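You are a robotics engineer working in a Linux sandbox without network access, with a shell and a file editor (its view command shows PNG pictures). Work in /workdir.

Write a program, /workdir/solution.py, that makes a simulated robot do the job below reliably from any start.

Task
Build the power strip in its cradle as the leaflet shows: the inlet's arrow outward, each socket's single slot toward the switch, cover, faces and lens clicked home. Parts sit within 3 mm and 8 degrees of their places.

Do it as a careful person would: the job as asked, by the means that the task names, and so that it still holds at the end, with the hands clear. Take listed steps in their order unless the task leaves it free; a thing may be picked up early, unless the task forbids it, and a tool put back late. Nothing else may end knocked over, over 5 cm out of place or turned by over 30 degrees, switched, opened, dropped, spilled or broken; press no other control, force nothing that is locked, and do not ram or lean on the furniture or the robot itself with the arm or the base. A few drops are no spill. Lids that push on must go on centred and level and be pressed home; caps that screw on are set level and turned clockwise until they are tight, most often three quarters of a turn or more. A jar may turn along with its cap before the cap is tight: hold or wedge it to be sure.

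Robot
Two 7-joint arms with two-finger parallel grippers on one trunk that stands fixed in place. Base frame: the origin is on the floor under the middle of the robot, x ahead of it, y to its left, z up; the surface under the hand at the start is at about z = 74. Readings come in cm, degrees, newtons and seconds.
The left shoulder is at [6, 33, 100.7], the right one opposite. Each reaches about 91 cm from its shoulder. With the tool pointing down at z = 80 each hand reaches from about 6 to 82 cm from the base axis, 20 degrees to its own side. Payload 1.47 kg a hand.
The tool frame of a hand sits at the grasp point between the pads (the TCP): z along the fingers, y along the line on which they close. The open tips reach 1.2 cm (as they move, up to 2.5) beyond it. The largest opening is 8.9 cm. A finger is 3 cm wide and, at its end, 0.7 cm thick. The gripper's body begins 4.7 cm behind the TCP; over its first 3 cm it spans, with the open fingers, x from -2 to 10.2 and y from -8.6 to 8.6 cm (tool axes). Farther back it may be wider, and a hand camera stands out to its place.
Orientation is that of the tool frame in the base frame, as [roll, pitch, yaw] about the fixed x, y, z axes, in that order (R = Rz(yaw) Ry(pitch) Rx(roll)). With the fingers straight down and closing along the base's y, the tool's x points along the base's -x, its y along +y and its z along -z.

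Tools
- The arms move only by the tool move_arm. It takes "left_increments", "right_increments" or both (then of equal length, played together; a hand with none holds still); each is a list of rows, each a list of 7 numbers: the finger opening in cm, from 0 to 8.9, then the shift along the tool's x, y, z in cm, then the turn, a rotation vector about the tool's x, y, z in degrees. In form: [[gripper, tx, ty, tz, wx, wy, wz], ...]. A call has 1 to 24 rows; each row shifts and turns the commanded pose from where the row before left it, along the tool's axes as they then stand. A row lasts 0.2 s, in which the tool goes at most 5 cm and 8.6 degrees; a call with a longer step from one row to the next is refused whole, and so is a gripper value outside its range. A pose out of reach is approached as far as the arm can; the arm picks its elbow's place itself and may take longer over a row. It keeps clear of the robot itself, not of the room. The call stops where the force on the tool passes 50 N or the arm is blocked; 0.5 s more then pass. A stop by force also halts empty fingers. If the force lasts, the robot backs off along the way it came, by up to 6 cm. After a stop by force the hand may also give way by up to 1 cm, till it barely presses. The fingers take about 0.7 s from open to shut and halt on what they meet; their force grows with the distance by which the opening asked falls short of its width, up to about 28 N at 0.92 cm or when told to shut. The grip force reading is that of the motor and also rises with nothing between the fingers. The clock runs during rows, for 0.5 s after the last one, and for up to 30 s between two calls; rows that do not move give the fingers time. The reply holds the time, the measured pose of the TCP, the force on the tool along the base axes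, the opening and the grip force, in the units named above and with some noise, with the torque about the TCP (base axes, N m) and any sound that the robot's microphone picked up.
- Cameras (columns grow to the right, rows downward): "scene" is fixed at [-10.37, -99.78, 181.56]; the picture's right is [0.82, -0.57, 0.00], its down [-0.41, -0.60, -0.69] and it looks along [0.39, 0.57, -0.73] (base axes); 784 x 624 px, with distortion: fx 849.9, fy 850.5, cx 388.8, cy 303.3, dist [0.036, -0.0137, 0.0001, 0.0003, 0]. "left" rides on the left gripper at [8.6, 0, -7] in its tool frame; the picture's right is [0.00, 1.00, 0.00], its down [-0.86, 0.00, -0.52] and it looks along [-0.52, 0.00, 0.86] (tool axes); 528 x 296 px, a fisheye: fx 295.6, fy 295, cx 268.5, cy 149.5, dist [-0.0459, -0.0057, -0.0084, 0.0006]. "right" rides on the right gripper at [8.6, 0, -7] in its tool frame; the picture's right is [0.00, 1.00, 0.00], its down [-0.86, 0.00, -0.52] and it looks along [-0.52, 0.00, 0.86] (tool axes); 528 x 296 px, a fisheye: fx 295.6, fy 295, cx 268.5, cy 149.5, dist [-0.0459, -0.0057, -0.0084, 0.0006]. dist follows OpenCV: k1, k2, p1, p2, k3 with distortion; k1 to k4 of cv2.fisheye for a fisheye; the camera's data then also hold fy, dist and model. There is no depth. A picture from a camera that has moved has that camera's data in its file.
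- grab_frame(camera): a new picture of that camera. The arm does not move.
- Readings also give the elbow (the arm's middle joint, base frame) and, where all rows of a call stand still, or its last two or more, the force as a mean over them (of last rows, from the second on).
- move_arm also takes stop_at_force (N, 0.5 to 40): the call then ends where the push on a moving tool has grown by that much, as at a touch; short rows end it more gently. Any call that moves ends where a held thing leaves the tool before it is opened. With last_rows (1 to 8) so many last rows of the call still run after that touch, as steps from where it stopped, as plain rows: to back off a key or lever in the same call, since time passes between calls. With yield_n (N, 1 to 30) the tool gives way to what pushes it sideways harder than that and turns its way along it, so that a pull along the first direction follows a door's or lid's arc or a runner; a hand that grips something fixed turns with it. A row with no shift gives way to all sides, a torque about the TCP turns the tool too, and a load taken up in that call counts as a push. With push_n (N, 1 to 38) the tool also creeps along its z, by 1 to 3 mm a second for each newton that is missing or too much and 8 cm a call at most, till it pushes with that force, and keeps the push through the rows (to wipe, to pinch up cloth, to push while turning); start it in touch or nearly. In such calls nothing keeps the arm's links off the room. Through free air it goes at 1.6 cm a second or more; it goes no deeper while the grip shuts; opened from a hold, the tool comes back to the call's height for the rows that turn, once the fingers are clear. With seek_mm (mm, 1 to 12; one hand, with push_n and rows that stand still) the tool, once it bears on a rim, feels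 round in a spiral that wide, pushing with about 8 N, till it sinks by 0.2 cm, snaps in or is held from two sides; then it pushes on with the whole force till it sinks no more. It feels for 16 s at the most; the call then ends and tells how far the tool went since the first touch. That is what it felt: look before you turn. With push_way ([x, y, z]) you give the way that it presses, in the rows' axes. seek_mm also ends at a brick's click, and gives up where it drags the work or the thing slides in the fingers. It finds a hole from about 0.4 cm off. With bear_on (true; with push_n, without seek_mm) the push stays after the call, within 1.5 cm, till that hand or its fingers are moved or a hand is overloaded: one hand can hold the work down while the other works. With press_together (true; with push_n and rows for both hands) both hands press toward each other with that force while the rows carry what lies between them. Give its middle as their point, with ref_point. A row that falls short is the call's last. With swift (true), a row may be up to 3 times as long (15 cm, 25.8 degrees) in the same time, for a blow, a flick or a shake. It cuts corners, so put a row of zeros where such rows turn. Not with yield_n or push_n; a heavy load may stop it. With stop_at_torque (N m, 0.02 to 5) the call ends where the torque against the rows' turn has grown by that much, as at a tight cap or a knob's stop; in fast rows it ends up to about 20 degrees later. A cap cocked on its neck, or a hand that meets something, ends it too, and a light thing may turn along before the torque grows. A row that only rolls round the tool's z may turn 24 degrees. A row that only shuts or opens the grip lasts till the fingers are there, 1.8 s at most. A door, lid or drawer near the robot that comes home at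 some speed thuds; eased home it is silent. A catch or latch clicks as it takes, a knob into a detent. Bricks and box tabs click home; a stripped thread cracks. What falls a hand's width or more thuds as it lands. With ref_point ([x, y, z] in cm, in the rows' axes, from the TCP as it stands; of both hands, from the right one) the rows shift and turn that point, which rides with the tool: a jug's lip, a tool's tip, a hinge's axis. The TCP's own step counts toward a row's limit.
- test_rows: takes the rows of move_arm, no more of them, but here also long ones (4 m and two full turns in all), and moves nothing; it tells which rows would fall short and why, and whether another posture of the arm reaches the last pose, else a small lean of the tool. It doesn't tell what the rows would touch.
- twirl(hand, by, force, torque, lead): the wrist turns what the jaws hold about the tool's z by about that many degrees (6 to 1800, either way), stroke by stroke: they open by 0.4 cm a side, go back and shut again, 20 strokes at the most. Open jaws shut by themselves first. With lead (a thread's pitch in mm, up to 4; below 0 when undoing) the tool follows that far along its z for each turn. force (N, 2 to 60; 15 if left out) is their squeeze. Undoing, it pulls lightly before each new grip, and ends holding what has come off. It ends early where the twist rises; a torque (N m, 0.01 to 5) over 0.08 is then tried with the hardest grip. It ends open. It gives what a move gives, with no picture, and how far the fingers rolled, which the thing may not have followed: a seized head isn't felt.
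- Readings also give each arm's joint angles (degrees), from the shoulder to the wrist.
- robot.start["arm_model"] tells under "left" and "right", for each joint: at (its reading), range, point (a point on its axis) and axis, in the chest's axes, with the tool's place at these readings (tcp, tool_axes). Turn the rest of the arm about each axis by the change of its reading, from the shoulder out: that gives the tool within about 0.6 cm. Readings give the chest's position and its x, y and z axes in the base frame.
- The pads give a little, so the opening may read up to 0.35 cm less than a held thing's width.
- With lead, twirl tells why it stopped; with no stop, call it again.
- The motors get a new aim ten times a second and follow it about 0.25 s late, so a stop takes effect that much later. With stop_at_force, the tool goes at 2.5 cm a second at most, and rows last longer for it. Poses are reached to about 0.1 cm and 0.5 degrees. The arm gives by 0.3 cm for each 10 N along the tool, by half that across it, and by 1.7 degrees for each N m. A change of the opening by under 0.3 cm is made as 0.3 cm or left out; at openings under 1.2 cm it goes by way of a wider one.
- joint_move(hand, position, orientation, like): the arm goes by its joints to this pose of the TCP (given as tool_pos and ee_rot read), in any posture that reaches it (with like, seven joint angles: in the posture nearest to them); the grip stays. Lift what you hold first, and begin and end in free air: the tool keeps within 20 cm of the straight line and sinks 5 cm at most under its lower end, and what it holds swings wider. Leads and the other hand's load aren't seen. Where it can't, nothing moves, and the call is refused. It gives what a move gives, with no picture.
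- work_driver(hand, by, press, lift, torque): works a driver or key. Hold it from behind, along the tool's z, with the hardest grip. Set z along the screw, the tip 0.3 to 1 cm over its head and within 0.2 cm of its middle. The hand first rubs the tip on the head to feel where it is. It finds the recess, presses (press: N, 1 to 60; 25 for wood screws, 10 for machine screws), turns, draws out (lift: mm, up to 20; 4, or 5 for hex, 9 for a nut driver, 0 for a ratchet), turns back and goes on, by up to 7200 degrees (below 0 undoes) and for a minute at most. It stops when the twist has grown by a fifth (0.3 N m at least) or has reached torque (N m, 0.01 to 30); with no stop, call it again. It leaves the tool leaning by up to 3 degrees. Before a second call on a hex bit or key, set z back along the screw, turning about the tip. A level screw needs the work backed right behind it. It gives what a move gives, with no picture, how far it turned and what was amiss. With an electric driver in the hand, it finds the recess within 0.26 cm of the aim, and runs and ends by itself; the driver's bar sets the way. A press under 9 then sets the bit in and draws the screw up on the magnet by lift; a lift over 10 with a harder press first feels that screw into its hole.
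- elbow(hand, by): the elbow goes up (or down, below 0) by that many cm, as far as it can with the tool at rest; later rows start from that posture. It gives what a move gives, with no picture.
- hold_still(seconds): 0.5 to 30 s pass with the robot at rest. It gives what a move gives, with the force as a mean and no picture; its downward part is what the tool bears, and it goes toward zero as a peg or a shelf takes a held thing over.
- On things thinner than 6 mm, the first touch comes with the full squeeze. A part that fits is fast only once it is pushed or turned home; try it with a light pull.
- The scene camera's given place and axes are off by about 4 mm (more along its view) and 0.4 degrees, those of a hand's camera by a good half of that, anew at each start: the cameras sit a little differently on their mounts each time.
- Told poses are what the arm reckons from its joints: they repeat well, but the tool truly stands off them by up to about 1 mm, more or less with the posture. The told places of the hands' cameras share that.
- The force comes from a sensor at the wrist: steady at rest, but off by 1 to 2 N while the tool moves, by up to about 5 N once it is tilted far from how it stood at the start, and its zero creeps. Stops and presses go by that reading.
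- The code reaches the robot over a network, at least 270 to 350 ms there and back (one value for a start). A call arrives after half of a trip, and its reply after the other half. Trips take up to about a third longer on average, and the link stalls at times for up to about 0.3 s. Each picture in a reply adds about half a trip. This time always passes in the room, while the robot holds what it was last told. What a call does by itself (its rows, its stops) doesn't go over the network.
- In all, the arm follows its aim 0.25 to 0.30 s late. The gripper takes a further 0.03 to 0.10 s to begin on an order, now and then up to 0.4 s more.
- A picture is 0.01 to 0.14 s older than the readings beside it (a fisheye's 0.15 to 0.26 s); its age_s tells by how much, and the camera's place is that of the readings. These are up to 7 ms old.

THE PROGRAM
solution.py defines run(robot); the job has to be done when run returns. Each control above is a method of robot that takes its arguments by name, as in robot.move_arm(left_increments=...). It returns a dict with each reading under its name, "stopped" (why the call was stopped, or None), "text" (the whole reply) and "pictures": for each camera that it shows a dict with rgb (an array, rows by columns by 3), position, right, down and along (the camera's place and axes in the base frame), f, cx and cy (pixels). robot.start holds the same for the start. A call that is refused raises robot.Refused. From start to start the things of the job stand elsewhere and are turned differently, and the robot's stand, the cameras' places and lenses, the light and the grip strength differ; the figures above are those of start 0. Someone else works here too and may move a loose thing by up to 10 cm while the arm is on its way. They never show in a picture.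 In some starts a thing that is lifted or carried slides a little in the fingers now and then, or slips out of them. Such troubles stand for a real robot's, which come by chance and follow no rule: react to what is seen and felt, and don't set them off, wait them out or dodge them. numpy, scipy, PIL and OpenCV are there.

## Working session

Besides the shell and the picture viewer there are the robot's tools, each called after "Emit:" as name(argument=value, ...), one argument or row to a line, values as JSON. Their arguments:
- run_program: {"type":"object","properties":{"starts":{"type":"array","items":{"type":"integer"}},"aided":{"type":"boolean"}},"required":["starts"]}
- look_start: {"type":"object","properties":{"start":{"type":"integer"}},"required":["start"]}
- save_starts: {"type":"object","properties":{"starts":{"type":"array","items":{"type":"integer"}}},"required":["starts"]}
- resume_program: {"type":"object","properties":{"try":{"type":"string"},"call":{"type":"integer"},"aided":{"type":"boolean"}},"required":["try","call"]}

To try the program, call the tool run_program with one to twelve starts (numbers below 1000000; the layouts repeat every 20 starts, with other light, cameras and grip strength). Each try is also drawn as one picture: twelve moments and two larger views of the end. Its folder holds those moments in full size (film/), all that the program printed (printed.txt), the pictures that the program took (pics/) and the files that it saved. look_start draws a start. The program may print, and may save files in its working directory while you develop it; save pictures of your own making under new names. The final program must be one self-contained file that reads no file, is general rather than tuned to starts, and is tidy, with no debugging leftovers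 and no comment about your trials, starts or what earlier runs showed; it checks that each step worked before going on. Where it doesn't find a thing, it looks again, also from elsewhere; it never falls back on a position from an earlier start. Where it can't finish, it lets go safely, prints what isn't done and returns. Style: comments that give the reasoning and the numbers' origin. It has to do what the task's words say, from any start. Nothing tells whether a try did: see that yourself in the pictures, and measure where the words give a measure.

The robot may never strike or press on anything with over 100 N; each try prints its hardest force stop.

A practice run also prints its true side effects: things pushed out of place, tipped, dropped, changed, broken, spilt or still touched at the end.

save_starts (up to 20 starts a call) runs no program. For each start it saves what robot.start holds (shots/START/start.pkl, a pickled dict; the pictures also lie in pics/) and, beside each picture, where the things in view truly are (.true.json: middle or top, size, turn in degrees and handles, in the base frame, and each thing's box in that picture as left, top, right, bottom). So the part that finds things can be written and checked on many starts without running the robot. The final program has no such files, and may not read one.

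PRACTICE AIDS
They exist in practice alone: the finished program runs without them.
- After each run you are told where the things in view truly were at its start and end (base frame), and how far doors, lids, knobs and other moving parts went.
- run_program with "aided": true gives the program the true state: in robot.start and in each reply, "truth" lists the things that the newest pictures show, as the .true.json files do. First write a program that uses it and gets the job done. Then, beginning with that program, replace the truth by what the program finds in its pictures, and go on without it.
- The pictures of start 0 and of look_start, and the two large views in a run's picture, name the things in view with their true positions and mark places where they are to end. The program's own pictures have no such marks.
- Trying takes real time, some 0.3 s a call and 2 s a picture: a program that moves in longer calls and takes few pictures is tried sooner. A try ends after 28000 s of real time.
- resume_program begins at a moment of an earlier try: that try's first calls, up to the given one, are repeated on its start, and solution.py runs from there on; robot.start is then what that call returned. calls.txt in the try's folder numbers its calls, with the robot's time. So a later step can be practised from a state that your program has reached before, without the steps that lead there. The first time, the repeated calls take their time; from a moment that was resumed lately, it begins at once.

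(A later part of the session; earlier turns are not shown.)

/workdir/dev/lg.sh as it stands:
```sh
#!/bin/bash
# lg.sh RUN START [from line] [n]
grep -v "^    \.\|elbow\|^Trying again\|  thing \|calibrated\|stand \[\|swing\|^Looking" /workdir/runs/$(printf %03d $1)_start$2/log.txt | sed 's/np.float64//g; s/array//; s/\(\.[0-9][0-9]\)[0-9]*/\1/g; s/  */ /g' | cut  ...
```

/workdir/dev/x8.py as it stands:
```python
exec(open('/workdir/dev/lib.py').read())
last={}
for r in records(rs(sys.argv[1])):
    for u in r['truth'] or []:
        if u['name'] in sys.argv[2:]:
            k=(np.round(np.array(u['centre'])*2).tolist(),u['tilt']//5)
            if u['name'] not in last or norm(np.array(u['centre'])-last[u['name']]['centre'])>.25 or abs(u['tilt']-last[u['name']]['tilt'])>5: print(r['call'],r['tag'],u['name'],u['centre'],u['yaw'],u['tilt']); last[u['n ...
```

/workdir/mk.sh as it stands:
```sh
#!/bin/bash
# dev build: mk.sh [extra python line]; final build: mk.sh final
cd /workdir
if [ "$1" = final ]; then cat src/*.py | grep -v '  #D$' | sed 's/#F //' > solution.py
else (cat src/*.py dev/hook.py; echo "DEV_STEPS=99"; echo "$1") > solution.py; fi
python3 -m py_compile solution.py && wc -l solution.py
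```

Emit:
run_program(
  starts=[0,1,2,3,4,5,6,7,8,9,10,11],
  aided=true,
)

```text
start 0: the program ran to its end; ended at 1242 s after 541 calls; force stops 0; side effects: none; picture: runs/045_start0/film.png
truly, at the start (base frame, cm): lower shell middle [40.3, -25.5, 74.9], turned -87.0 degrees; contact rail middle [58.4, -50.0, 75.2], turned -7.0 degrees; contact rail middle [57.9, -53.8, 75.2], turned -7.0 degrees; mains inlet middle [61.4, 33.9, 75.5], turned 78.0 degrees; rocker switch middle [52.7, 10.0, 76.2], turned -101.0 degrees; sleeved resistor middle [67.9, 30.0, 74.5], turned 147.0 degrees; contact block middle [42.5, 17.1, 75.0], turned 23.0 degrees; safety shutter middle [48.5, 39.6, 74.6], turned -105.0 degrees; contact block middle [45.3, -4.8, 75.0], turned 168.0 degrees; safety shutter middle [67.7, 25.3, 74.6], turned 52.0 degrees; contact block middle [75.3, -11.7, 75.0], turned 23.0 degrees; safety shutter middle [43.1, 24.2, 74.6], turned 93.0 degrees; contact block middle [41.3, 8.3, 75.0], turned -60.0 degrees; safety shutter middle [66.9, 20.4, 74.6], turned -70.0 degrees; strip cover middle [67.7, -8.0, 75.5], turned -91.0 degrees; socket face middle [74.0, -33.1, 74.7], turned -24.0 degrees
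truly, at the end (base frame, cm): lower shell middle [56.8, -13.4, 75.7], turned -90.0 degrees; contact rail middle [54.9, -18.4, 75.9], turned 90.0 degrees; contact rail middle [58.7, -18.4, 75.9], turned 90.0 degrees; mains inlet middle [56.9, 0.7, 76.6], turned -90.0 degrees; rocker switch middle [56.9, -3.3, 77.3], turned -90.0 degrees; sleeved resistor middle [56.9, -6.6, 76.4], turned 90.0 degrees; contact block middle [56.8, -26.4, 76.1], turned -90.0 degrees; safety shutter middle [56.9, -21.2, 77.5], turned 90.0 degrees; contact block middle [56.9, -16.0, 76.1], turned -90.0 degrees; safety shutter middle [56.9, -16.0, 77.5], turned 89.0 degrees; contact block middle [56.8, -10.8, 76.1], turned 90.0 degrees; safety shutter middle [56.8, -26.5, 77.5], turned -90.0 degrees; contact block middle [56.9, -21.2, 76.1], turned -90.0 degrees; safety shutter middle [56.8, -10.8, 77.5], turned -90.0 degrees; strip cover middle [67.7, -8.0, 75.5], turned -91.0 degrees; socket face middle [74.0, -33.1, 74.7], turned -24.0 degrees
real 1781 cpu 178 steps 14 []

start 1: the program ran to its end; ended at 1910 s after 722 calls; force stops 0; side effects: none; picture: runs/045_start1/film.png
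truly, at the start (base frame, cm): lower shell middle [36.4, -7.9, 74.9], turned -85.0 degrees; contact rail middle [44.1, -31.0, 75.2], turned 2.0 degrees; contact rail middle [44.3, -34.8, 75.2], turned 2.0 degrees; mains inlet middle [28.9, 1.9, 75.5], turned 2.0 degrees; rocker switch middle [58.2, 24.8, 76.2], turned -121.0 degrees; sleeved resistor middle [29.4, 40.7, 74.5], turned 41.0 degrees; contact block middle [34.1, 22.4, 75.0], turned 169.0 degrees; safety shutter middle [29.2, 20.1, 74.6], turned -179.0 degrees; contact block middle [60.6, 36.6, 75.0], turned 26.0 degrees; safety shutter middle [37.6, 32.3, 74.6], turned -66.0 degrees; contact block middle [64.1, 29.8, 75.0], turned -28.0 degrees; safety shutter middle [38.9, 42.3, 74.6], turned 113.0 degrees; contact block middle [40.5, 20.6, 75.0], turned -63.0 degrees; safety shutter middle [46.8, 20.3, 74.6], turned -148.0 degrees; strip cover middle [57.1, -1.5, 75.5], turned 92.0 degrees; socket face middle [52.0, -40.3, 74.7], turned -113.0 degrees
truly, at the end (base frame, cm): lower shell middle [46.8, -3.4, 75.7], turned -90.0 degrees; contact rail middle [48.7, -8.3, 75.9], turned -90.0 degrees; contact rail middle [45.0, -8.3, 75.9], turned -90.0 degrees; mains inlet middle [46.9, 10.9, 76.6], turned -90.0 degrees; rocker switch middle [46.9, 6.8, 77.3], turned 90.0 degrees; sleeved resistor middle [55.2, -3.2, 74.5], turned -177.0 degrees; contact block middle [34.1, 22.4, 75.0], turned 169.0 degrees; safety shutter middle [29.2, 20.1, 74.6], turned -179.0 degrees; contact block middle [60.6, 36.6, 75.0], turned 26.0 degrees; safety shutter middle [37.6, 32.3, 74.6], turned -66.0 degrees; contact block middle [64.1, 29.8, 75.0], turned -28.0 degrees; safety shutter middle [38.9, 42.3,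 74.6], turned 113.0 degrees; contact block middle [40.5, 20.6, 75.0], turned -63.0 degrees; safety shutter middle [46.8, 20.3, 74.6], turned -148.0 degrees; strip cover middle [57.1, -1.5, 75.5], turned 92.0 degrees; socket face middle [52.0, -40.3, 74.7], turned -113.0 degrees
real 2662 cpu 454 steps 5 []

start 2: the program ran to its end; ended at 1362 s after 547 calls; force stops 0; side effects: none; picture: runs/045_start2/film.png
truly, at the start (base frame, cm): lower shell middle [39.1, -7.8, 74.9], turned -98.0 degrees; contact rail middle [58.1, -39.6, 75.2], turned 0.0 degrees; contact rail middle [58.1, -43.4, 75.2], turned 0.0 degrees; mains inlet middle [55.2, 16.8, 75.5], turned 118.0 degrees; rocker switch middle [31.2, -9.0, 76.2], turned 176.0 degrees; sleeved resistor middle [60.3, 26.5, 74.5], turned -128.0 degrees; contact block middle [44.7, 28.0, 75.0], turned 40.0 degrees; safety shutter middle [31.4, 5.0, 74.6], turned 110.0 degrees; contact block middle [65.9, 13.9, 75.0], turned 44.0 degrees; safety shutter middle [76.9, 14.9, 74.6], turned 32.0 degrees; contact block middle [40.7, 15.2, 75.0], turned 75.0 degrees; safety shutter middle [53.4, 25.0, 74.6], turned -41.0 degrees; contact block middle [46.6, 18.0, 75.0], turned 171.0 degrees; safety shutter middle [79.7, 22.9, 74.6], turned -152.0 degrees; strip cover middle [63.8, -10.9, 75.5], turned -96.0 degrees; socket face middle [33.8, -36.5, 74.7], turned 110.0 degrees
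truly, at the end (base frame, cm): lower shell middle [51.8, -13.5, 75.7], turned -90.0 degrees; contact rail middle [53.7, -18.4, 75.9], turned -90.0 degrees; contact rail middle [49.9, -18.4, 75.9], turned -90.0 degrees; mains inlet middle [51.8, 0.7, 76.6], turned -90.0 degrees; rocker switch middle [51.9, -3.2, 77.3], turned 90.0 degrees; sleeved resistor middle [51.9, -6.7, 76.4], turned -90.0 degrees; contact block middle [51.9, -10.8, 76.1], turned -90.0 degrees; safety shutter middle [51.9, -26.5, 77.5], turned -90.0 degrees; contact block middle [51.9, -16.1, 76.1], turned 90.0 degrees; safety shutter middle [51.9, -16.1, 77.5], turned -90.0 degrees; contact block middle [51.9, -26.4, 76.1], turned 90.0 degrees; safety shutter middle [51.9, -21.3, 77.5], turned -90.0 degrees; contact block middle [51.9, -21.3, 76.1], turned 90.0 degrees; safety shutter middle [51.9, -10.8, 77.5], turned 90.0 degrees; strip cover middle [63.8, -10.9, 75.5], turned -96.0 degrees; socket face middle [33.8, -36.5, 74.7], turned 110.0 degrees
real 2033 cpu 307 steps 14 []

start 3: the program ran to its end; ended at 2654 s after 1000 calls; force stops 0; side effects: none; picture: runs/045_start3/film.png
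truly, at the start (base frame, cm): lower shell middle [26.0, -27.6, 74.9], turned -87.0 degrees; contact rail middle [43.1, -54.0, 75.2], turned -8.0 degrees; contact rail middle [42.6, -57.8, 75.2], turned -8.0 degrees; mains inlet middle [33.8, -3.4, 75.5], turned 162.0 degrees; rocker switch middle [24.5, 29.6, 76.2], turned 13.0 degrees; sleeved resistor middle [28.5, 2.5, 74.5], turned -120.0 degrees; contact block middle [46.6, 17.9, 75.0], turned 179.0 degrees; safety shutter middle [52.5, 8.7, 74.6], turned -156.0 degrees; contact block middle [68.3, 28.6, 75.0], turned 105.0 degrees; safety shutter middle [37.5, 21.6, 74.6], turned 12.0 degrees; contact block middle [28.7, 22.1, 75.0], turned 59.0 degrees; safety shutter middle [64.8, 16.3, 74.6], turned 15.0 degrees; contact block middle [52.7, 24.6, 75.0], turned 128.0 degrees; safety shutter middle [29.3, 10.5, 74.6], turned -177.0 degrees; strip cover middle [58.2, -6.5, 75.5], turned -89.0 degrees; socket face middle [31.9, -47.9, 74.7], turned 100.0 degrees
truly, at the end (base frame, cm): lower shell middle [41.8, -13.5, 75.7], turned -90.0 degrees; contact rail middle [39.9, -18.5, 75.9], turned 90.0 degrees; contact rail middle [43.7, -18.5, 75.9], turned 90.0 degrees; mains inlet middle [41.9, 0.7, 76.6], turned -91.0 degrees; rocker switch middle [41.9, -3.2, 77.3], turned -90.0 degrees; sleeved resistor middle [41.8, -6.6, 76.4], turned -90.0 degrees; contact block middle [41.8, -26.4, 76.1], turned -90.0 degrees; safety shutter middle [52.5, 8.7, 74.6], turned -156.0 degrees; contact block middle [41.9, -10.9, 76.1], turned -90.0 degrees; safety shutter middle [41.8, -21.3, 77.5], turned 90.0 degrees; contact block middle [41.8, -21.3, 76.1], turned 90.0 degrees; safety shutter middle [41.9, -26.4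, 77.5], turned 91.0 degrees; contact block middle [41.9, -16.1, 76.1], turned 90.0 degrees; safety shutter middle [56.1, -4.3, 74.6], turned -89.0 degrees; strip cover middle [32.1, -0.1, 75.5], turned -89.0 degrees; socket face middle [31.9, -47.9, 74.7], turned 100.0 degrees
LOST 12 shell ['contact block -2', 'contact block -2', 'shutter -2 [45.0']

start 4: the program ran to its end; ended at 2539 s after 1000 calls; force stops 0; side effects: strip shutter is still touched; picture: runs/045_start4/film.png
truly, at the start (base frame, cm): lower shell middle [33.7, -12.0, 74.9], turned -88.0 degrees; contact rail middle [44.7, -50.5, 75.2], turned -10.0 degrees; contact rail middle [44.1, -54.3, 75.2], turned -10.0 degrees; mains inlet middle [32.0, 23.1, 75.5], turned 177.0 degrees; rocker switch middle [50.9, 23.2, 76.2], turned 38.0 degrees; sleeved resistor middle [41.9, 38.3, 74.5], turned 53.0 degrees; contact block middle [63.0, 26.0, 75.0], turned 22.0 degrees; safety shutter middle [36.9, 20.2, 74.6], turned 49.0 degrees; contact block middle [55.8, 12.1, 75.0], turned 19.0 degrees; safety shutter middle [56.7, 31.5, 74.6], turned -103.0 degrees; contact block middle [31.6, 29.9, 75.0], turned -39.0 degrees; safety shutter middle [69.7, 30.5, 74.6], turned 101.0 degrees; contact block middle [34.7, 13.1, 75.0], turned 91.0 degrees; safety shutter middle [41.7, 19.6, 74.6], turned 77.0 degrees; strip cover middle [60.3, -15.2, 75.5], turned 86.0 degrees; socket face middle [57.0, -60.4, 74.7], turned 15.0 degrees
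truly, at the end (base frame, cm): lower shell middle [46.8, -13.4, 75.7], turned -90.0 degrees; contact rail middle [45.0, -18.4, 75.9], turned 90.0 degrees; contact rail middle [48.7, -18.4, 75.9], turned 90.0 degrees; mains inlet middle [46.8, 0.8, 76.6], turned -90.0 degrees; rocker switch middle [46.9, -3.3, 77.3], turned 90.0 degrees; sleeved resistor middle [46.8, -6.7, 76.4], turned 90.0 degrees; contact block middle [46.9, -10.9, 76.1], turned 90.0 degrees; safety shutter middle [46.8, -21.2, 77.5], turned 91.0 degrees; contact block middle [46.8, -21.2, 76.1], turned -90.0 degrees; safety shutter middle [44.0, 12.0, 74.8], turned 140.0 degrees; contact block middle [46.8, -26.4, 76.1], turned -90.0 degrees; safety shutter middle [69.7, 30.5, 74.6], turned 101.0 degrees; contact block middle [46.8, -16.0, 76.1], turned 90.0 degrees; safety shutter middle [46.9, -26.4, 77.5], turned 90.0 degrees; strip cover middle [36.0, -8.0, 75.5], turned 85.0 degrees; socket face middle [57.0, -60.4, 74.7], turned 15.0 degrees
LOST 12 shell ['switch -2 [59.15', 'contact block -2', 'contact block -2']

start 5: the program ran to its end; ended at 3030 s after 1000 calls; force stops 0; side effects: none; picture: runs/045_start5/film.png
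truly, at the start (base frame, cm): lower shell middle [29.8, -7.1, 74.9], turned -92.0 degrees; contact rail middle [42.9, -41.6, 75.2], turned -12.0 degrees; contact rail middle [42.1, -45.3, 75.2], turned -12.0 degrees; mains inlet middle [55.7, 46.2, 75.5], turned 153.0 degrees; rocker switch middle [35.7, 43.0, 76.2], turned -104.0 degrees; sleeved resistor middle [46.9, 26.0, 74.5], turned -167.0 degrees; contact block middle [23.1, 4.5, 75.0], turned 110.0 degrees; safety shutter middle [35.4, 21.5, 74.6], turned 95.0 degrees; contact block middle [38.4, 26.4, 75.0], turned -4.0 degrees; safety shutter middle [41.4, 20.3, 74.6], turned -33.0 degrees; contact block middle [52.1, 28.6, 75.0], turned -11.0 degrees; safety shutter middle [28.3, 27.6, 74.6], turned 120.0 degrees; contact block middle [29.8, 33.9, 75.0], turned -109.0 degrees; safety shutter middle [47.9, 34.7, 74.6], turned 169.0 degrees; strip cover middle [56.1, -4.3, 75.5], turned 103.0 degrees; socket face middle [30.6, -54.2, 74.7], turned -179.0 degrees
truly, at the end (base frame, cm): lower shell middle [41.8, -3.5, 75.7], turned -90.0 degrees; contact rail middle [39.9, -8.4, 75.9], turned 90.0 degrees; contact rail middle [43.7, -8.5, 75.9], turned 90.0 degrees; mains inlet middle [41.8, 10.8, 76.6], turned -90.0 degrees; rocker switch middle [41.8, 6.7, 77.3], turned -90.0 degrees; sleeved resistor middle [41.8, 3.3, 76.4], turned -90.0 degrees; contact block middle [23.1, 4.5, 75.0], turned 110.0 degrees; safety shutter middle [35.4, 21.5, 74.6], turned 95.0 degrees; contact block middle [41.8, -16.5, 76.1], turned 90.0 degrees; safety shutter middle [41.4, 20.3, 74.6], turned -33.0 degrees; contact block middle [46.0, 25.4, 77.4], turned 57.0 degrees; safety shutter middle [28.3, 27.6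, 74.6], turned 120.0 degrees; contact block middle [29.8, 33.9, 75.0], turned -109.0 degrees; safety shutter middle [47.9, 34.7, 74.6], turned 169.0 degrees; strip cover middle [48.0, 23.9, 75.5], turned 147.0 degrees; socket face middle [30.6, -54.2, 74.7], turned -179.0 degrees
LOST 7 shell ['contact block -2']

start 6: the program ran to its end; ended at 1253 s after 520 calls; force stops 0; side effects: none; picture: runs/045_start6/film.png
truly, at the start (base frame, cm): lower shell middle [49.8, -8.0, 74.9], turned -90.0 degrees; contact rail middle [58.8, -41.0, 75.2], turned 0.0 degrees; contact rail middle [58.8, -44.8, 75.2], turned 0.0 degrees; mains inlet middle [55.2, 20.8, 75.5], turned 43.0 degrees; rocker switch middle [59.4, 35.8, 76.2], turned 142.0 degrees; sleeved resistor middle [85.9, 44.4, 74.5], turned 166.0 degrees; contact block middle [73.6, 13.7, 75.0], turned -157.0 degrees; safety shutter middle [80.2, 34.5, 74.6], turned 78.0 degrees; contact block middle [44.3, 38.3, 75.0], turned 154.0 degrees; safety shutter middle [66.6, 22.0, 74.6], turned -75.0 degrees; contact block middle [57.5, 45.6, 75.0], turned 148.0 degrees; safety shutter middle [74.4, 24.5, 74.6], turned -11.0 degrees; contact block middle [79.0, 10.3, 75.0], turned 105.0 degrees; safety shutter middle [70.1, 30.6, 74.6], turned -158.0 degrees; strip cover middle [73.9, -9.5, 75.5], turned 88.0 degrees; socket face middle [46.8, -29.1, 74.7], turned 89.0 degrees
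truly, at the end (base frame, cm): lower shell middle [61.8, -3.5, 75.7], turned -90.0 degrees; contact rail middle [63.7, -8.4, 75.9], turned -90.0 degrees; contact rail middle [60.0, -8.5, 75.9], turned -90.0 degrees; mains inlet middle [61.9, 10.7, 76.6], turned -90.0 degrees; rocker switch middle [61.9, 6.7, 77.3], turned 90.0 degrees; sleeved resistor middle [61.8, 3.3, 76.4], turned 90.0 degrees; contact block middle [61.9, -11.2, 76.1], turned -90.0 degrees; safety shutter middle [61.9, -0.9, 77.5], turned -90.0 degrees; contact block middle [61.8, -16.5, 76.1], turned 90.0 degrees; safety shutter middle [61.9, -11.2, 77.5], turned 90.0 degrees; contact block middle [61.8, -6.0, 76.1], turned 90.0 degrees; safety shutter middle [61.9, -6.0, 77.5], turned -90.0 degrees; contact block middle [61.9, -0.9, 76.1], turned 90.0 degrees; safety shutter middle [61.8, -16.5, 77.5], turned 90.0 degrees; strip cover middle [73.9, -9.5, 75.5], turned 88.0 degrees; socket face middle [46.8, -29.1, 74.7], turned 89.0 degrees
real 1832 cpu 195 steps 14 []

start 7: the program ran to its end; ended at 1685 s after 685 calls; force stops 0; side effects: none; picture: runs/045_start7/film.png
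truly, at the start (base frame, cm): lower shell middle [30.6, -9.9, 74.9], turned -89.0 degrees; contact rail middle [44.2, -43.2, 75.2], turned 1.0 degrees; contact rail middle [44.3, -47.0, 75.2], turned 1.0 degrees; mains inlet middle [28.9, 9.8, 75.5], turned 64.0 degrees; rocker switch middle [26.4, 39.5, 76.2], turned -175.0 degrees; sleeved resistor middle [55.9, 25.4, 74.5], turned 159.0 degrees; contact block middle [40.3, 43.0, 75.0], turned 160.0 degrees; safety shutter middle [38.7, 35.9, 74.6], turned -118.0 degrees; contact block middle [56.1, 38.7, 75.0], turned -140.0 degrees; safety shutter middle [69.9, 24.2, 74.6], turned -28.0 degrees; contact block middle [50.1, 22.5, 75.0], turned -78.0 degrees; safety shutter middle [52.9, 10.5, 74.6], turned 163.0 degrees; contact block middle [62.3, 13.5, 75.0], turned -169.0 degrees; safety shutter middle [53.3, 17.6, 74.6], turned 125.0 degrees; strip cover middle [50.8, -11.0, 75.5], turned 94.0 degrees; socket face middle [35.4, -55.2, 74.7], turned -8.0 degrees
truly, at the end (base frame, cm): lower shell middle [41.8, -3.5, 75.7], turned -90.0 degrees; contact rail middle [43.8, -8.5, 75.9], turned -90.0 degrees; contact rail middle [40.0, -8.4, 75.9], turned -90.0 degrees; mains inlet middle [41.9, 10.8, 76.6], turned -90.0 degrees; rocker switch middle [41.9, 6.7, 77.3], turned 90.0 degrees; sleeved resistor middle [41.9, 3.3, 76.4], turned 90.0 degrees; contact block middle [41.9, -16.5, 76.1], turned 90.0 degrees; safety shutter middle [41.9, -6.1, 77.5], turned -90.0 degrees; contact block middle [41.9, -0.9, 76.1], turned 90.0 degrees; safety shutter middle [41.9, -0.9, 77.5], turned -90.0 degrees; contact block middle [41.8, -11.2, 76.1], turned -90.0 degrees; safety shutter middle [41.9, -16.5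, 77.5], turned 90.0 degrees; contact block middle [41.9, -6.1, 76.1], turned -90.0 degrees; safety shutter middle [41.8, -11.2, 77.5], turned 90.0 degrees; strip cover middle [50.9, -11.0, 75.5], turned 94.0 degrees; socket face middle [35.4, -55.2, 74.7], turned -8.0 degrees
real 2457 cpu 344 steps 14 []

start 8: the program ran to its end; ended at 2742 s after 1000 calls; force stops 0; side effects: none; picture: runs/045_start8/film.png
truly, at the start (base frame, cm): lower shell middle [29.0, -9.6, 74.9], turned -92.0 degrees; contact rail middle [35.2, -46.6, 75.2], turned -1.0 degrees; contact rail middle [35.2, -50.4, 75.2], turned -1.0 degrees; mains inlet middle [65.5, 9.1, 75.5], turned -160.0 degrees; rocker switch middle [35.3, -10.3, 76.2], turned 77.0 degrees; sleeved resistor middle [25.3, 9.4, 74.5], turned -120.0 degrees; contact block middle [53.4, 41.6, 75.0], turned -7.0 degrees; safety shutter middle [50.6, 16.9, 74.6], turned -174.0 degrees; contact block middle [65.6, 26.3, 75.0], turned 0.0 degrees; safety shutter middle [57.7, 17.1, 74.6], turned 96.0 degrees; contact block middle [56.6, 29.7, 75.0], turned -125.0 degrees; safety shutter middle [36.0, 27.9, 74.6], turned 31.0 degrees; contact block middle [71.1, 15.1, 75.0], turned -38.0 degrees; safety shutter middle [52.3, 7.7, 74.6], turned 39.0 degrees; strip cover middle [54.0, -11.9, 75.5], turned -93.0 degrees; socket face middle [33.4, -34.2, 74.7], turned -133.0 degrees
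truly, at the end (base frame, cm): lower shell middle [41.8, -8.5, 75.7], turned -90.0 degrees; contact rail middle [43.7, -13.5, 75.9], turned -90.0 degrees; contact rail middle [40.0, -13.4, 75.9], turned -90.0 degrees; mains inlet middle [41.8, 5.8, 76.6], turned -90.0 degrees; rocker switch middle [41.9, 1.7, 77.3], turned 90.0 degrees; sleeved resistor middle [41.9, -1.7, 76.4], turned -90.0 degrees; contact block middle [41.9, -11.0, 76.1], turned -90.0 degrees; contact block middle [41.8, -16.3, 76.1], turned 90.0 degrees; safety shutter middle [41.9, -16.2, 77.5], turned 90.0 degrees; contact block middle [41.9, -21.5, 76.1], turned -90.0 degrees; safety shutter middle [41.8, -21.4, 77.5], turned 90.0 degrees; contact block middle [41.9, -5.9, 76.1], turned -90.0 degrees; safety shutter middle [52.3, 7.7, 74.6], turned 39.0 degrees; strip cover middle [54.0, -11.9, 75.5], turned -93.0 degrees; socket face middle [33.4, -34.2, 74.7], turned -133.0 degrees; socket face middle [50.8, -50.0, 74.7], turned 175.0 degrees
LOST 12 shell ['contact block -2', 'contact block -2', 'shutter -2 [ 54.']

start 9: the program ran to its end; ended at 1171 s after 479 calls; force stops 0; side effects: none; picture: runs/045_start9/film.png
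truly, at the start (base frame, cm): lower shell middle [36.5, -21.0, 74.9], turned -92.0 degrees; contact rail middle [48.8, -55.6, 75.2], turned -7.0 degrees; contact rail middle [48.3, -59.3, 75.2], turned -7.0 degrees; mains inlet middle [34.7, 21.7, 75.5], turned 15.0 degrees; rocker switch middle [43.5, 15.8, 76.2], turned -90.0 degrees; sleeved resistor middle [44.3, 8.4, 74.5], turned 101.0 degrees; contact block middle [30.3, 5.0, 75.0], turned 26.0 degrees; safety shutter middle [59.7, 21.4, 74.6], turned 47.0 degrees; contact block middle [52.7, 4.0, 75.0], turned -169.0 degrees; safety shutter middle [57.9, 5.4, 74.6], turned -60.0 degrees; contact block middle [33.9, 0.0, 75.0], turned 14.0 degrees; safety shutter middle [53.3, 9.5, 74.6], turned 8.0 degrees; contact block middle [34.1, 14.8, 75.0], turned -154.0 degrees; safety shutter middle [66.5, 27.4, 74.6], turned -79.0 degrees; strip cover middle [59.8, -15.9, 75.5], turned -92.0 degrees; socket face middle [62.2, -39.7, 74.7], turned 13.0 degrees
truly, at the end (base frame, cm): lower shell middle [46.8, -18.5, 75.7], turned -90.0 degrees; contact rail middle [45.0, -23.4, 75.9], turned 90.0 degrees; contact rail middle [48.8, -23.5, 75.9], turned 90.0 degrees; mains inlet middle [46.9, -4.2, 76.6], turned -90.0 degrees; rocker switch middle [46.9, -8.2, 77.3], turned 90.0 degrees; sleeved resistor middle [46.8, -11.6, 76.4], turned 90.0 degrees; contact block middle [46.8, -31.5, 76.1], turned 90.0 degrees; safety shutter middle [46.9, -15.9, 77.5], turned 90.0 degrees; contact block middle [46.9, -21.1, 76.1], turned -90.0 degrees; safety shutter middle [46.8, -26.3, 77.5], turned 89.0 degrees; contact block middle [46.9, -15.9, 76.1], turned 90.0 degrees; safety shutter middle [46.8, -31.5, 77.5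], turned -90.0 degrees; contact block middle [46.8, -26.3, 76.1], turned -90.0 degrees; safety shutter middle [46.9, -21.1, 77.5], turned -90.0 degrees; strip cover middle [59.8, -15.9, 75.5], turned -92.0 degrees; socket face middle [62.2, -39.7, 74.7], turned 13.0 degrees
real 1808 cpu 211 steps 14 []

start 10: the program ran to its end; ended at 2844 s after 1000 calls; force stops 0; side effects: none; picture: runs/045_start10/film.png
truly, at the start (base frame, cm): lower shell middle [41.6, -4.6, 74.9], turned 95.0 degrees; contact rail middle [47.9, -43.4, 75.2], turned -28.0 degrees; contact rail middle [46.1, -46.8, 75.2], turned -28.0 degrees; mains inlet middle [41.6, 18.9, 75.5], turned 32.0 degrees; rocker switch middle [74.2, 28.8, 76.2], turned -110.0 degrees; sleeved resistor middle [77.4, 19.7, 74.5], turned -66.0 degrees; contact block middle [52.9, 42.0, 75.0], turned 92.0 degrees; safety shutter middle [61.9, 29.3, 74.6], turned 20.0 degrees; contact block middle [67.3, 41.6, 75.0], turned 150.0 degrees; safety shutter middle [68.8, 20.1, 74.6], turned -79.0 degrees; contact block middle [45.5, 26.9, 75.0], turned 174.0 degrees; safety shutter middle [56.6, 27.5, 74.6], turned 148.0 degrees; contact block middle [52.3, 21.2, 75.0], turned -45.0 degrees; safety shutter middle [70.1, 6.0, 74.6], turned -166.0 degrees; strip cover middle [62.4, 2.0, 75.5], turned -93.0 degrees; socket face middle [33.0, -13.9, 74.7], turned -109.0 degrees
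truly, at the end (base frame, cm): lower shell middle [51.8, -3.4, 75.7], turned -90.0 degrees; contact rail middle [49.9, -8.4, 75.9], turned 90.0 degrees; contact rail middle [53.8, -8.4, 75.9], turned 90.0 degrees; mains inlet middle [51.8, 10.7, 76.6], turned -90.0 degrees; rocker switch middle [51.9, 6.7, 77.3], turned 90.0 degrees; sleeved resistor middle [51.8, 3.4, 76.4], turned -82.0 degrees; contact block middle [51.9, -16.4, 76.1], turned 90.0 degrees; safety shutter middle [61.9, 29.3, 74.6], turned 20.0 degrees; contact block middle [67.3, 41.6, 75.0], turned 150.0 degrees; safety shutter middle [68.8, 20.1, 74.6], turned -79.0 degrees; contact block middle [45.5, 26.9, 75.0], turned 174.0 degrees; safety shutter middle [56.6, 27.5, 74.6], turned 148.0 degrees; safety shutter middle [70.1, 6.0, 74.6], turned -166.0 degrees; strip cover middle [36.0, 8.0, 75.5], turned -93.0 degrees; socket face middle [33.0, -13.9, 74.7], turned -109.0 degrees; socket face middle [46.4, -30.4, 74.7], turned 26.0 degrees
LOST 7 shell ['switch -2 [63.25', 'resistor -2 [65.', 'contact block -2']

start 11: the program ran to its end; ended at 2082 s after 871 calls; force stops 0; side effects: none; picture: runs/045_start11/film.png
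truly, at the start (base frame, cm): lower shell middle [37.0, -0.3, 74.9], turned 84.0 degrees; contact rail middle [56.2, -41.0, 75.2], turned 2.0 degrees; contact rail middle [56.3, -44.8, 75.2], turned 2.0 degrees; mains inlet middle [47.6, 40.0, 75.5], turned 18.0 degrees; rocker switch middle [42.6, 44.8, 76.2], turned 55.0 degrees; sleeved resistor middle [70.9, 7.9, 74.5], turned -65.0 degrees; contact block middle [38.5, 35.6, 75.0], turned 54.0 degrees; safety shutter middle [45.5, 28.7, 74.6], turned -173.0 degrees; contact block middle [62.9, 27.8, 75.0], turned 31.0 degrees; safety shutter middle [81.1, 20.5, 74.6], turned 90.0 degrees; contact block middle [53.8, 33.7, 75.0], turned 92.0 degrees; safety shutter middle [59.1, 36.4, 74.6], turned -30.0 degrees; contact block middle [47.0, 18.5, 75.0], turned 67.0 degrees; safety shutter middle [54.8, 23.6, 74.6], turned 92.0 degrees; strip cover middle [63.5, -4.5, 75.5], turned -91.0 degrees; socket face middle [54.3, -31.0, 74.7], turned 3.0 degrees
truly, at the end (base frame, cm): lower shell middle [51.8, -3.5, 75.7], turned -90.0 degrees; contact rail middle [53.8, -8.5, 75.9], turned -90.0 degrees; contact rail middle [50.0, -8.4, 75.9], turned -90.0 degrees; mains inlet middle [51.9, 10.7, 76.6], turned -90.0 degrees; rocker switch middle [51.9, 6.7, 77.3], turned 90.0 degrees; sleeved resistor middle [51.8, 3.3, 76.4], turned 90.0 degrees; contact block middle [51.9, -16.5, 76.1], turned 90.0 degrees; safety shutter middle [51.8, -11.3, 77.5], turned 90.0 degrees; contact block middle [51.8, -6.0, 76.1], turned 90.0 degrees; safety shutter middle [51.9, -0.9, 77.5], turned 90.0 degrees; contact block middle [51.8, -11.3, 76.1], turned 90.0 degrees; safety shutter middle [51.8, -16.5, 77.5], turned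 -90.0 degrees; contact block middle [51.9, -0.9, 76.1], turned 90.0 degrees; safety shutter middle [51.8, -6.0, 77.5], turned 90.0 degrees; strip cover middle [40.1, -0.1, 75.5], turned -91.0 degrees; socket face middle [54.3, -31.0, 74.7], turned 3.0 degrees
real 2747 cpu 341 steps 14 []
```

```bash
cd /workdir && ./mk.sh final && for s in 1 3 4 5 8 10 11; do echo "== $s"; dev/lg.sh 45 $s 1 9000 | grep "DROPPED\|TROUBLE\|stray\|PLAN cover\|Stopped" | cut -c1-130 | tail -22; done
```

```text
2320 solution.py
== 1
[137] TROUBLE the inlet slipped out of the fingers 
[169] stray (([55.47, -8.56, 78.58]), (1.50), (405.52), [(0.65)])
[232] DROPPED switch -2 [58.24 -9.41 81. ]
[232] TROUBLE the switch slipped out of the fingers 
[305] DROPPED resistor -2 [56.43 -4.9 81.12]
[305] TROUBLE the resistor slipped out of the fingers 
[336] stray (([47.01, 6.59, 79.71]), (71.12), (28.31), [(0.01)])
[369] stray (([ 69.26, -12.02, 79.93]), (58.76), (40.82), [(0.50)])
[369] TROUBLE no hand can get at the toppled resistor 
[423] stray (([ 69.28, -11.93, 79.75]), (73.44), (42.44), [(0.47)])
[423] TROUBLE no hand can get at the toppled resistor 
[483] stray (([ 69.42, -11.71, 79.16]), (105.25), (31.94), [(0.46)])
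[483] TROUBLE no hand can get at the toppled resistor 
[542] stray (([ 69.32, -11.95, 79.64]), (72.95), (43.61), [(0.48)])
[542] TROUBLE no hand can get at the toppled resistor 
[600] stray (([ 69.04, -12.08, 80.66]), (120.56), (39.90), [(0.50)])
[600] TROUBLE no hand can get at the toppled resistor 
[659] stray (([ 69.28, -11.95, 79.79]), (93.18), (37.11), [(0.45)])
[659] TROUBLE no hand can get at the toppled resistor 
[719] stray (([ 68.83, -11.89, 80.21]), (75.47), (36.15), [(0.46)])
[719] TROUBLE no hand can get at the toppled resistor 
Stopped: no hand can get at the toppled resistor
== 3
[230] DROPPED contact block -2 [56.53 -7. 80.99]
[230] TROUBLE the contact block slipped out of the fingers 
[263] stray (([56.16, -8.02, 78.16]), (0.71), (435.77), [(0.56)])
[364] DROPPED contact block -2 [56.34 -8.68 81. ]
[364] TROUBLE the contact block slipped out of the fingers 
[396] stray (([ 58.4 , -19.21, 76.4 ]), (170.83), (97.73), [(0.38)])
[427] stray (([ 58.61, -19.64, 76.23]), (174.80), (58.46), [(0.38)])
[446] stray (([58.14, -8.57, 77.99]), (119.73), (146.98), [(0.41)])
[464] stray (([41.97, 0.79, 79.09]), (169.52), (85.57), [(0.15)])
[478] stray (([ 41.73, -21.48, 77.95]), (154.30), (65.21), [(0.15)])
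[554] stray (([ 40.34, -55.25, 76.46]), (81.68), (47.38), [(0.11)])
[554] PLAN cover set down right [58.37 -6.62 75.55] yaw 90.97 lean -0.0 5.6 7.4 [44. 24. 74.]
[708] DROPPED shutter -2 [45.08 11.8 80.96]
[708] TROUBLE the shutter slipped out of the fingers 
[746] stray (([52.51, 8.66, 74.49]), (176.59), (151.38), [0.0])
[788] stray (([52.46, 8.7 , 74.74]), (1.05), (200.27), [0.0])
[806] stray (([ 44.12, -10.43, 77.38]), (113.65), (86.88), [(0.24)])
[822] stray (([44.87, 43.1 , 82.57]), (70.61), (12.09), [(0.33)])
[836] stray (([ 41.77, -21.25, 77.34]), (179.30), (200.29), [(0.05)])
[900] stray (([ 40.24, -53.42, 73.95]), (166.87), (36.96), [(0.06)])
[900] PLAN cover set down right [44. 24. 75.55] yaw -89.03 lean -0.0 5.6 7.4 [32. 0. 74.]
== 4
[149] DROPPED switch -2 [59.15 -6.98 81.1 ]
[149] TROUBLE the switch slipped out of the fingers 
[183] stray (([61.05, -2.52, 77.33]), (92.38), (113.93), [(0.37)])
[215] stray (([61.32, -2.64, 79.53]), (140.04), (104.28), [(0.28)])
[234] stray (([47.15, 0.82, 79.03]), (90.18), (-85.40), [(0.11)])
[246] stray (([ 59.6 , -17.99, 78.69]), (170.59), (8.36), [(0.08)])
[264] stray (([ 57.17, -18.7 , 80.95]), (169.40), (89.82), [(0.18)])
[333] stray (([ 34.15, -42.14, 82.28]), (111.37), (13.73), [(0.34)])
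[333] PLAN cover set down right [ 60.36 -15.15 75.62] yaw 85.67 lean -0.0 5.6 7.4 [36. -8. 74.07]
[494] DROPPED contact block -2 [36.69 -4.64 80.99]
[494] TROUBLE the contact block slipped out of the fingers 
[547] TROUBLE the fingers shut to 0.9 cm on the toppled contact block 
[640] DROPPED contact block -2 [34.83 3.6 81.12]
[640] TROUBLE the contact block slipped out of the fingers 
[849] TROUBLE the shutter slipped out of the fingers 
[967] TROUBLE the shutter slipped out of the fingers 
== 5
[410] PLAN cover set down right [56.1 -4.18 75.6 ] yaw 102.78 lean -0.0 5.6 7.4 [48. 24. 74.05]
[454] stray (([ 45.08, -14.75, 77.44]), (114.25), (142.89), [(0.45)])
[462] TROUBLE the fingers shut to 0.8 cm on the toppled contact block 
[495] stray (([ 42.18, -16.38, 78.26]), (30.39), (44.84), [(0.14)])
[530] stray (([ 42.07, -16.77, 77.6 ]), (177.46), (91.05), [(0.22)])
[548] stray (([44.29, 10.72, 77.12]), (90.38), (21.75), [(0.16)])
[567] stray (([46.28, 25.1 , 77.85]), (178.25), (75.11), [(0.26)])
[580] stray (([45.98, 25.35, 77.43]), (94.02), (101.28), [(0.39)])
[647] stray (([ 39.7 , -43.2 , 76.51]), (85.78), (-25.85), [(0.18)])
[647] TROUBLE no contact block was found 
[682] stray (([ 41.95, -15.97, 78.21]), (113.28), (136.02), [(0.27)])
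[720] stray (([ 41.98, -16.65, 77.88]), (166.92), (95.87), [(0.21)])
[738] stray (([41.92, 10.36, 78.87]), (177.00), (-38.58), [(0.14)])
[754] stray (([46.3 , 25.1 , 77.86]), (178.22), (83.83), [(0.26)])
[768] stray (([45.82, 25.79, 77.69]), (169.21), (30.33), [(0.20)])
[837] stray (([ 45.41, -43.43, 75.81]), (92.51), (-15.80), [(0.10)])
[837] TROUBLE no contact block was found 
[871] stray (([ 41.98, -16.6 , 76.49]), (11.74), (252.81), [(0.38)])
[907] stray (([ 41.8 , -16.13, 78.35]), (54.67), (61.02), [(0.10)])
[925] stray (([41.77, 10.82, 79.07]), (170.71), (35.66), [(0.14)])
[941] stray (([46.29, 25.11, 77.86]), (176.87), (76.01), [(0.27)])
[955] stray (([45.98, 25.39, 77.59]), (93.36), (136.81), [(0.41)])
== 8
[278] stray (([41.86, 5.82, 76.59]), (1.00), (374.46), [(0.62)])
[375] DROPPED contact block -2 [55.78 -6.53 81.16]
[375] TROUBLE the contact block slipped out of the fingers 
[406] stray (([53.91, -6.92, 78.18]), (0.38), (565.03), [(0.63)])
[518] DROPPED contact block -2 [ 54.23 -11.93 81.1 ]
[518] TROUBLE the contact block slipped out of the fingers 
[555] stray (([ 43.31, -15.87, 78.17]), (103.39), (209.20), [(0.17)])
[587] stray (([ 42.91, -16.72, 77.91]), (178.99), (173.26), [(0.23)])
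[605] stray (([54.28, -9.06, 77.4 ]), (91.09), (157.99), [(0.42)])
[622] stray (([ 41.91, -16.32, 76.19]), (0.39), (367.73), [(0.61)])
[628] TROUBLE the fingers shut to 1.0 cm on the toppled contact block 
[662] stray (([ 41.87, -16.32, 76.14]), (169.81), (172.42), [(0.13)])
[695] stray (([ 41.84, -16.43, 78.02]), (154.83), (104.06), [(0.15)])
[712] stray (([ 42.89, -21.36, 77.92]), (170.56), (159.28), [(0.22)])
[731] stray (([51.74, 6.84, 76.34]), (57.35), (-16.10), [(0.03)])
[752] stray (([54.29, -9.05, 77.43]), (90.11), (432.72), [(0.62)])
[898] DROPPED shutter -2 [ 54.51 -11.7 80.89]
[898] TROUBLE the shutter slipped out of the fingers 
[934] stray (([ 44.36, -11.3 , 77.88]), (141.47), (104.65), [(0.26)])
[966] stray (([ 44.46, -10.43, 77.29]), (17.63), (136.91), [(0.10)])
[982] stray (([ 44.27, -21.16, 77.3 ]), (71.60), (107.79), [(0.06)])
[1000] stray (([ 41.9 , -16.27, 77.51]), (1.11), (268.24), [(0.01)])
== 10
[389] stray (([60.68, 10.52, 77.59]), (159.12), (151.86), [(0.82)])
[444] DROPPED contact block -2 [63.51 -4.16 81.01]
[444] TROUBLE the contact block slipped out of the fingers 
[475] stray (([61.4 , -5.21, 78.2 ]), (99.88), (9.40), [(0.29)])
[512] stray (([61.52, -5.31, 77.89]), (162.41), (69.56), [(0.31)])
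[525] stray (([54.35, 10.85, 77.57]), (99.24), (143.53), [(0.20)])
[541] stray (([61.78, -5.19, 77.27]), (142.50), (115.41), [(0.47)])
[582] stray (([61.65, -5.05, 78.03]), (158.51), (-3.32), [(0.28)])
[623] stray (([62.16, -5.3 , 78.01]), (171.09), (20.99), [(0.24)])
[643] stray (([61.45, -5.56, 77.72]), (158.06), (61.31), [(0.33)])
[661] stray (([62.31, 4.61, 77.27]), (156.82), (73.04), [(0.19)])
[675] stray (([54.43, 10.81, 77.21]), (85.35), (112.85), [(0.23)])
[750] stray (([ 50.09, -46.81, 75.89]), (166.12), (-62.39), [(0.11)])
[750] PLAN cover set down right [62.41 2.02 75.57] yaw -93.06 lean -0.0 5.6 7.4 [36. 8. 74.02]
[793] stray (([54.31, 10.31, 77.31]), (94.19), (102.47), [(0.17)])
[833] stray (([52.03, 10.78, 79.01]), (172.64), (81.37), [(0.13)])
[851] stray (([ 52.01, -16.1 , 78.46]), (54.40), (83.68), [(0.06)])
[869] stray (([35.36, 0.72, 77.77]), (155.20), (39.71), [(0.25)])
[885] stray (([45.22, 25.95, 77.12]), (141.27), (44.00), [(0.06)])
[962] stray (([ 50.01, -46.56, 76.37]), (123.85), (-83.63), [(0.12)])
[962] TROUBLE no contact block was found 
[996] stray (([54.48, 10.42, 77.11]), (89.26), (84.37), [(0.16)])
== 11
[160] DROPPED resistor -2 [63.84 -3.85 81.09]
[160] TROUBLE the resistor slipped out of the fingers 
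[191] stray (([52.11, 6.44, 79.8 ]), (164.40), (31.98), [(0.01)])
[231] stray (([52.45, 6.37, 80.28]), (77.95), (23.15), [(0.11)])
[245] stray (([63.72, -3.19, 77.88]), (73.53), (20.35), [(0.33)])
[265] stray (([60.86, -3.44, 79.45]), (104.42), (22.58), [(0.27)])
[285] stray (([51.84, 6.65, 79.66]), (81.21), (8.55), [(0.08)])
[362] stray (([ 50.13, -52.38, 82.49]), (36.58), (-22.38), [(0.15)])
[362] PLAN cover set down right [63.56 -4.34 75.57] yaw -90.87 lean -0.0 5.6 7.4 [40. 0. 74.02]
[487] DROPPED shutter -2 [39.14 -0.51 81.04]
[487] TROUBLE the shutter slipped out of the fingers 
[523] stray (([40.98, -0.08, 77.79]), (91.38), (176.16), [(0.61)])
[680] DROPPED shutter -2 [41.38 8.26 80.92]
[680] TROUBLE the shutter slipped out of the fingers 
[714] stray (([42.33, 7.58, 77.55]), (178.42), (185.40), [(0.65)])
```

```bash
cd /workdir && dev/lg.sh 45 4 1 9000 | awk -F'[][]' '$2>=640' | grep "PLAN\|TROUBLE\|IDENT\|STATE" | cut -c1-135 | head -60; echo; dev/lg.sh 45 5 1 9000 | awk -F'[][]' '$2>=190 && $2<470' | grep "PLAN\|TROUBLE\|IDENT\|STATE\|stray\|DROP" | cut -c1-135; echo;  dev/lg.sh 45 10 1 9000 | awk -F'[][]' '$2>=540 && $2<560' | cut -c1-135; python3 dev/x8.py 45:10 'contact block' | tail -12
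```

```text
[640] TROUBLE the contact block slipped out of the fingers 
[661] IDENTIFY 4 ['toppled contact block 0 82: 109', 'toppled contact block 0 82: 108', 'toppled contact block 0 -98: -8']
[661] PLAN toppled contact block set down right [32.48 6.8 75.57] yaw 172.2 lean -0.0 2.04 3.84 [56. 0. 74.07]
[673] PLAN toppled contact block tip right [56. 0. 75.57] yaw 59.26 lean -13.0 2.68 4.48 [ 55.44 -10.66 75.06]
[693] IDENTIFY 4 ['toppled contact block 0 60: 149', 'toppled contact block 0 58: 149', 'toppled contact block 0 -121: -7']
[693] PLAN toppled contact block tip right [55.96 -0.1 75.57] yaw 59.78 lean -13.0 2.68 4.48 [ 55.44 -10.66 75.06]
[728] IDENTIFY 4 ['contact block 113: 246', 'contact block 113: 246', 'toppled contact block 2 113: 17']
[728] PLAN contact block insert right [55.81 8.31 75.09] yaw -140.33 lean -0.0 3.0 4.8 [ 46.87 -21.14 75.12]
[768] STATE step 8 time 1994.3
[768] PLAN contact block insert right [ 56.22 -12.2 75.09] yaw -156.79 lean -0.0 3.0 4.8 [ 46.87 -15.94 75.12]
[788] STATE step 9 time 2030.0
[788] PLAN contact block insert left [63.04 26.03 75.09] yaw 111.4 lean -0.0 3.0 4.8 [ 46.86 -10.74 75.12]
[809] STATE step 10 time 2077.0
[809] PLAN shutter insert right [41.84 19.64 74.7 ] yaw -103.19 lean -0.0 2.0 3.8 [ 46.88 -26.34 76.82]
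[826] STATE step 11 time 2118.4
[826] PLAN shutter insert right [36.88 20.21 74.7 ] yaw -131.54 lean -0.0 2.0 3.8 [ 46.87 -21.14 76.82]
[841] STATE step 12 time 2151.1
[841] PLAN shutter insert left [56.69 31.56 74.7 ] yaw 77.32 lean -0.0 2.0 3.8 [ 46.87 -15.94 76.82]
[849] TROUBLE the shutter slipped out of the fingers 
[871] IDENTIFY 4 ['toppled shutter 2 89: 174', 'toppled shutter 2 88: 174', 'shutter 88: 143']
[871] PLAN toppled shutter tip right [55.92 -8.04 74.65] yaw 88.53 lean -13.0 2.01 3.81 [44.43 11.64 74.72]
[904] IDENTIFY 4 ['toppled shutter 0 140: 140', 'toppled shutter 0 140: 139', 'toppled shutter 0 -40: 99']
[904] PLAN toppled shutter tip right [44.04 12.04 74.78] yaw 140.32 lean -13.0 2.01 3.81 [56.43 7.47 74.63]
[936] IDENTIFY 4 ['shutter 129: 224', 'shutter 129: 224', 'toppled shutter 2 129: 171']
[936] PLAN shutter insert left [69.68 30.44 74.7 ] yaw 100.8 lean -0.0 2.0 3.8 [ 46.87 -15.94 76.82]
[957] IDENTIFY 4 ['shutter 101: 221', 'shutter 101: 220', 'toppled shutter 2 101: 176']
[957] PLAN shutter insert left [55.92 8.12 74.7 ] yaw 128.9 lean -0.0 2.0 3.8 [ 46.87 -15.94 76.82]
[967] TROUBLE the shutter slipped out of the fingers 
[990] IDENTIFY 4 ['toppled shutter 2 -10: 142', 'toppled shutter 2 170: 142', 'shutter -10: 103']
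[990] PLAN toppled shutter tip right [53.42 -7.83 74.65] yaw 169.9 lean -13.0 2.01 3.81 [44.43 11.64 74.72]

[197] STATE step 7 time 463.6
[197] PLAN contact block insert left [52.14 28.61 75.07] yaw -100.73 lean -0.0 3.0 4.8 [ 41.82 -11.1 75.1 ]
[206] DROPPED contact block -2 [56.29 -3.81 81.08]
[206] TROUBLE the contact block slipped out of the fingers 
[235] stray (([55.7 , -1.88, 76.76]), (164.09), (20.91), [(0.30)])
[276] stray (([44.56, 10.27, 77.11]), (109.75), (179.26), [(0.19)])
[296] stray (([55.87, -1.91, 77.58]), (143.95), (61.89), [(0.36)])
[316] stray (([ 42.17, -16.46, 78.44]), (71.67), (62.34), [(0.20)])
[334] stray (([52.96, 8.21, 77.29]), (168.51), (74.11), [(0.34)])
[410] stray (([ 39.9 , -43.01, 76.2 ]), (79.91), (-45.70), [(0.14)])
[410] PLAN cover set down right [56.1 -4.18 75.6 ] yaw 102.78 lean -0.0 5.6 7.4 [48. 24. 74.05]
[454] stray (([ 45.08, -14.75, 77.44]), (114.25), (142.89), [(0.45)])
[454] PLAN toppled contact block set down right [ 45. -14.76 77.51] yaw -83.27 lean -0.0 3.3 5.1 [52. 0. 74.05]
[462] TROUBLE the fingers shut to 0.8 cm on the toppled contact block 

[541] stray (([61.78, -5.19, 77.27]), (142.50), (115.41), [(0.47)])
[541] PLAN toppled contact block set down right [61.79 -5.23 77.32] yaw -168.84 lean -0.0 3.6 5.4 [40. 0. 74.02]
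[543] close toppled contact block [61.13 -5.66 77.32] -159.14 0.28
996 stray contact block [51.9, -16.4, 76.1] 90.0 0
996 stray contact block [67.3, 41.6, 75.0] 150.0 0
996 stray contact block [45.5, 26.9, 75.0] 174.0 0
996 stray contact block [35.5, 0.9, 77.4] -3.0 90
996 stray contact block [51.9, -16.4, 76.1] 90.0 0
996 stray contact block [67.3, 41.6, 75.0] 150.0 0
996 stray contact block [45.5, 26.9, 75.0] 174.0 0
996 stray contact block [35.5, 0.9, 77.4] -3.0 90
1000 note contact block [51.9, -16.4, 76.1] 90.0 0
1000 note contact block [67.3, 41.6, 75.0] 150.0 0
1000 note contact block [45.5, 26.9, 75.0] 174.0 0
1000 note contact block [35.5, 0.9, 77.4] -3.0 90
```

```bash
cd /workdir && cat dev/w1.py; ls -la runs/045_start*/log.pkl | awk '{print $5,$9}'; grep -n "^def gap" -A12 src/*.py
```

```text
# gather the stray cases: one file each
exec(open('/workdir/dev/lib.py').read())
import os
os.makedirs('/workdir/dev/cases',exist_ok=True)
TRUE={v.name:k for k,v in NAMES.items()}
for run in map(int,sys.argv[1:]):
  for d in sorted(glob.glob('/workdir/runs/%03d_start*/log.pkl'%run)):
    s=int(d.split('start')[1].split('/')[0]); R=records((run,s)); last=[]
    for call,g in itertools.groupby([r for r in R if r['tag']=='stray'],lambda r:r['call']):
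        V=list(g); part=V[0]['kind']; things=V[0]['things']
        tr=[(np.array(u['centre']),u['yaw'],u['tilt']) for r in R if call-14<r['call']<=call for u in r['truth'] or [] if u['name']==TRUE.get(part) or part=='lens' and 'lens' in u['name']][::-1]
        known=[apply(p,KINDS[n].middle) for n,p,_,_ in things if KINDS[n].part.name==part]
        tr=[t for t in tr if all(norm(t[0]-k)>.6 for k in known)]
        if tr and norm((tr[0][0]-V[0]['where'])[:2])>22: tr=[]
        key=(part,tr and tuple(tr[0][0].round()))
        if last.count(key)>=2: continue
        last.append(key)
        c=dict(id='%d:%d:%d'%(run,s,call),part=part,views=V,things=things,truth=tr and tr[0],centre=V[0]['where'])
        pickle.dump([c],open('/workdir/dev/cases/%s_%s.pkl'%(c['id'].replace(':','_'),part.split()[-1]),'wb'))
53405367 runs/045_start0/log.pkl
72427580 runs/045_start1/log.pkl
80639444 runs/045_start10/log.pkl
66821986 runs/045_start11/log.pkl
50110125 runs/045_start2/log.pkl
77872142 runs/045_start3/log.pkl
78597437 runs/045_start4/log.pkl
91244533 runs/045_start5/log.pkl
45533107 runs/045_start6/log.pkl
61474850 runs/045_start7/log.pkl
84947628 runs/045_start8/log.pkl
51509513 runs/045_start9/log.pkl
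src/b_vision.py:93:def gap(a, pose_a, b, pose_b):
src/b_vision.py-94-    """The room between two shapes, up to 2 cm; below zero where they cut into each other."""
src/b_vision.py-95-    T = inv(pose_a) @ pose_b
src/b_vision.py-96-    return min(a.distances(apply(T, b.points)).min(), b.distances(apply(inv(T), a.points)).min())
src/b_vision.py-97-
src/b_vision.py-98-
src/b_vision.py-99-def sample(image, uv):
src/b_vision.py-100-    """The image's values at pixel places of any shape."""
src/b_vision.py-101-    flat = uv.reshape(-1, 2).astype(np.float32)
src/b_vision.py-102-    grid = np.resize(flat, (len(flat) // 256 + 1, 256, 2))
src/b_vision.py-103-    values = cv2.remap(image, grid, None, cv2.INTER_LINEAR, borderMode=cv2.BORDER_REPLICATE)
src/b_vision.py-104-    return values.reshape(grid.shape[0] * 256, -1)[:len(flat)].reshape(uv.shape[:-1] + image.shape[2:])
src/b_vision.py-105-
```

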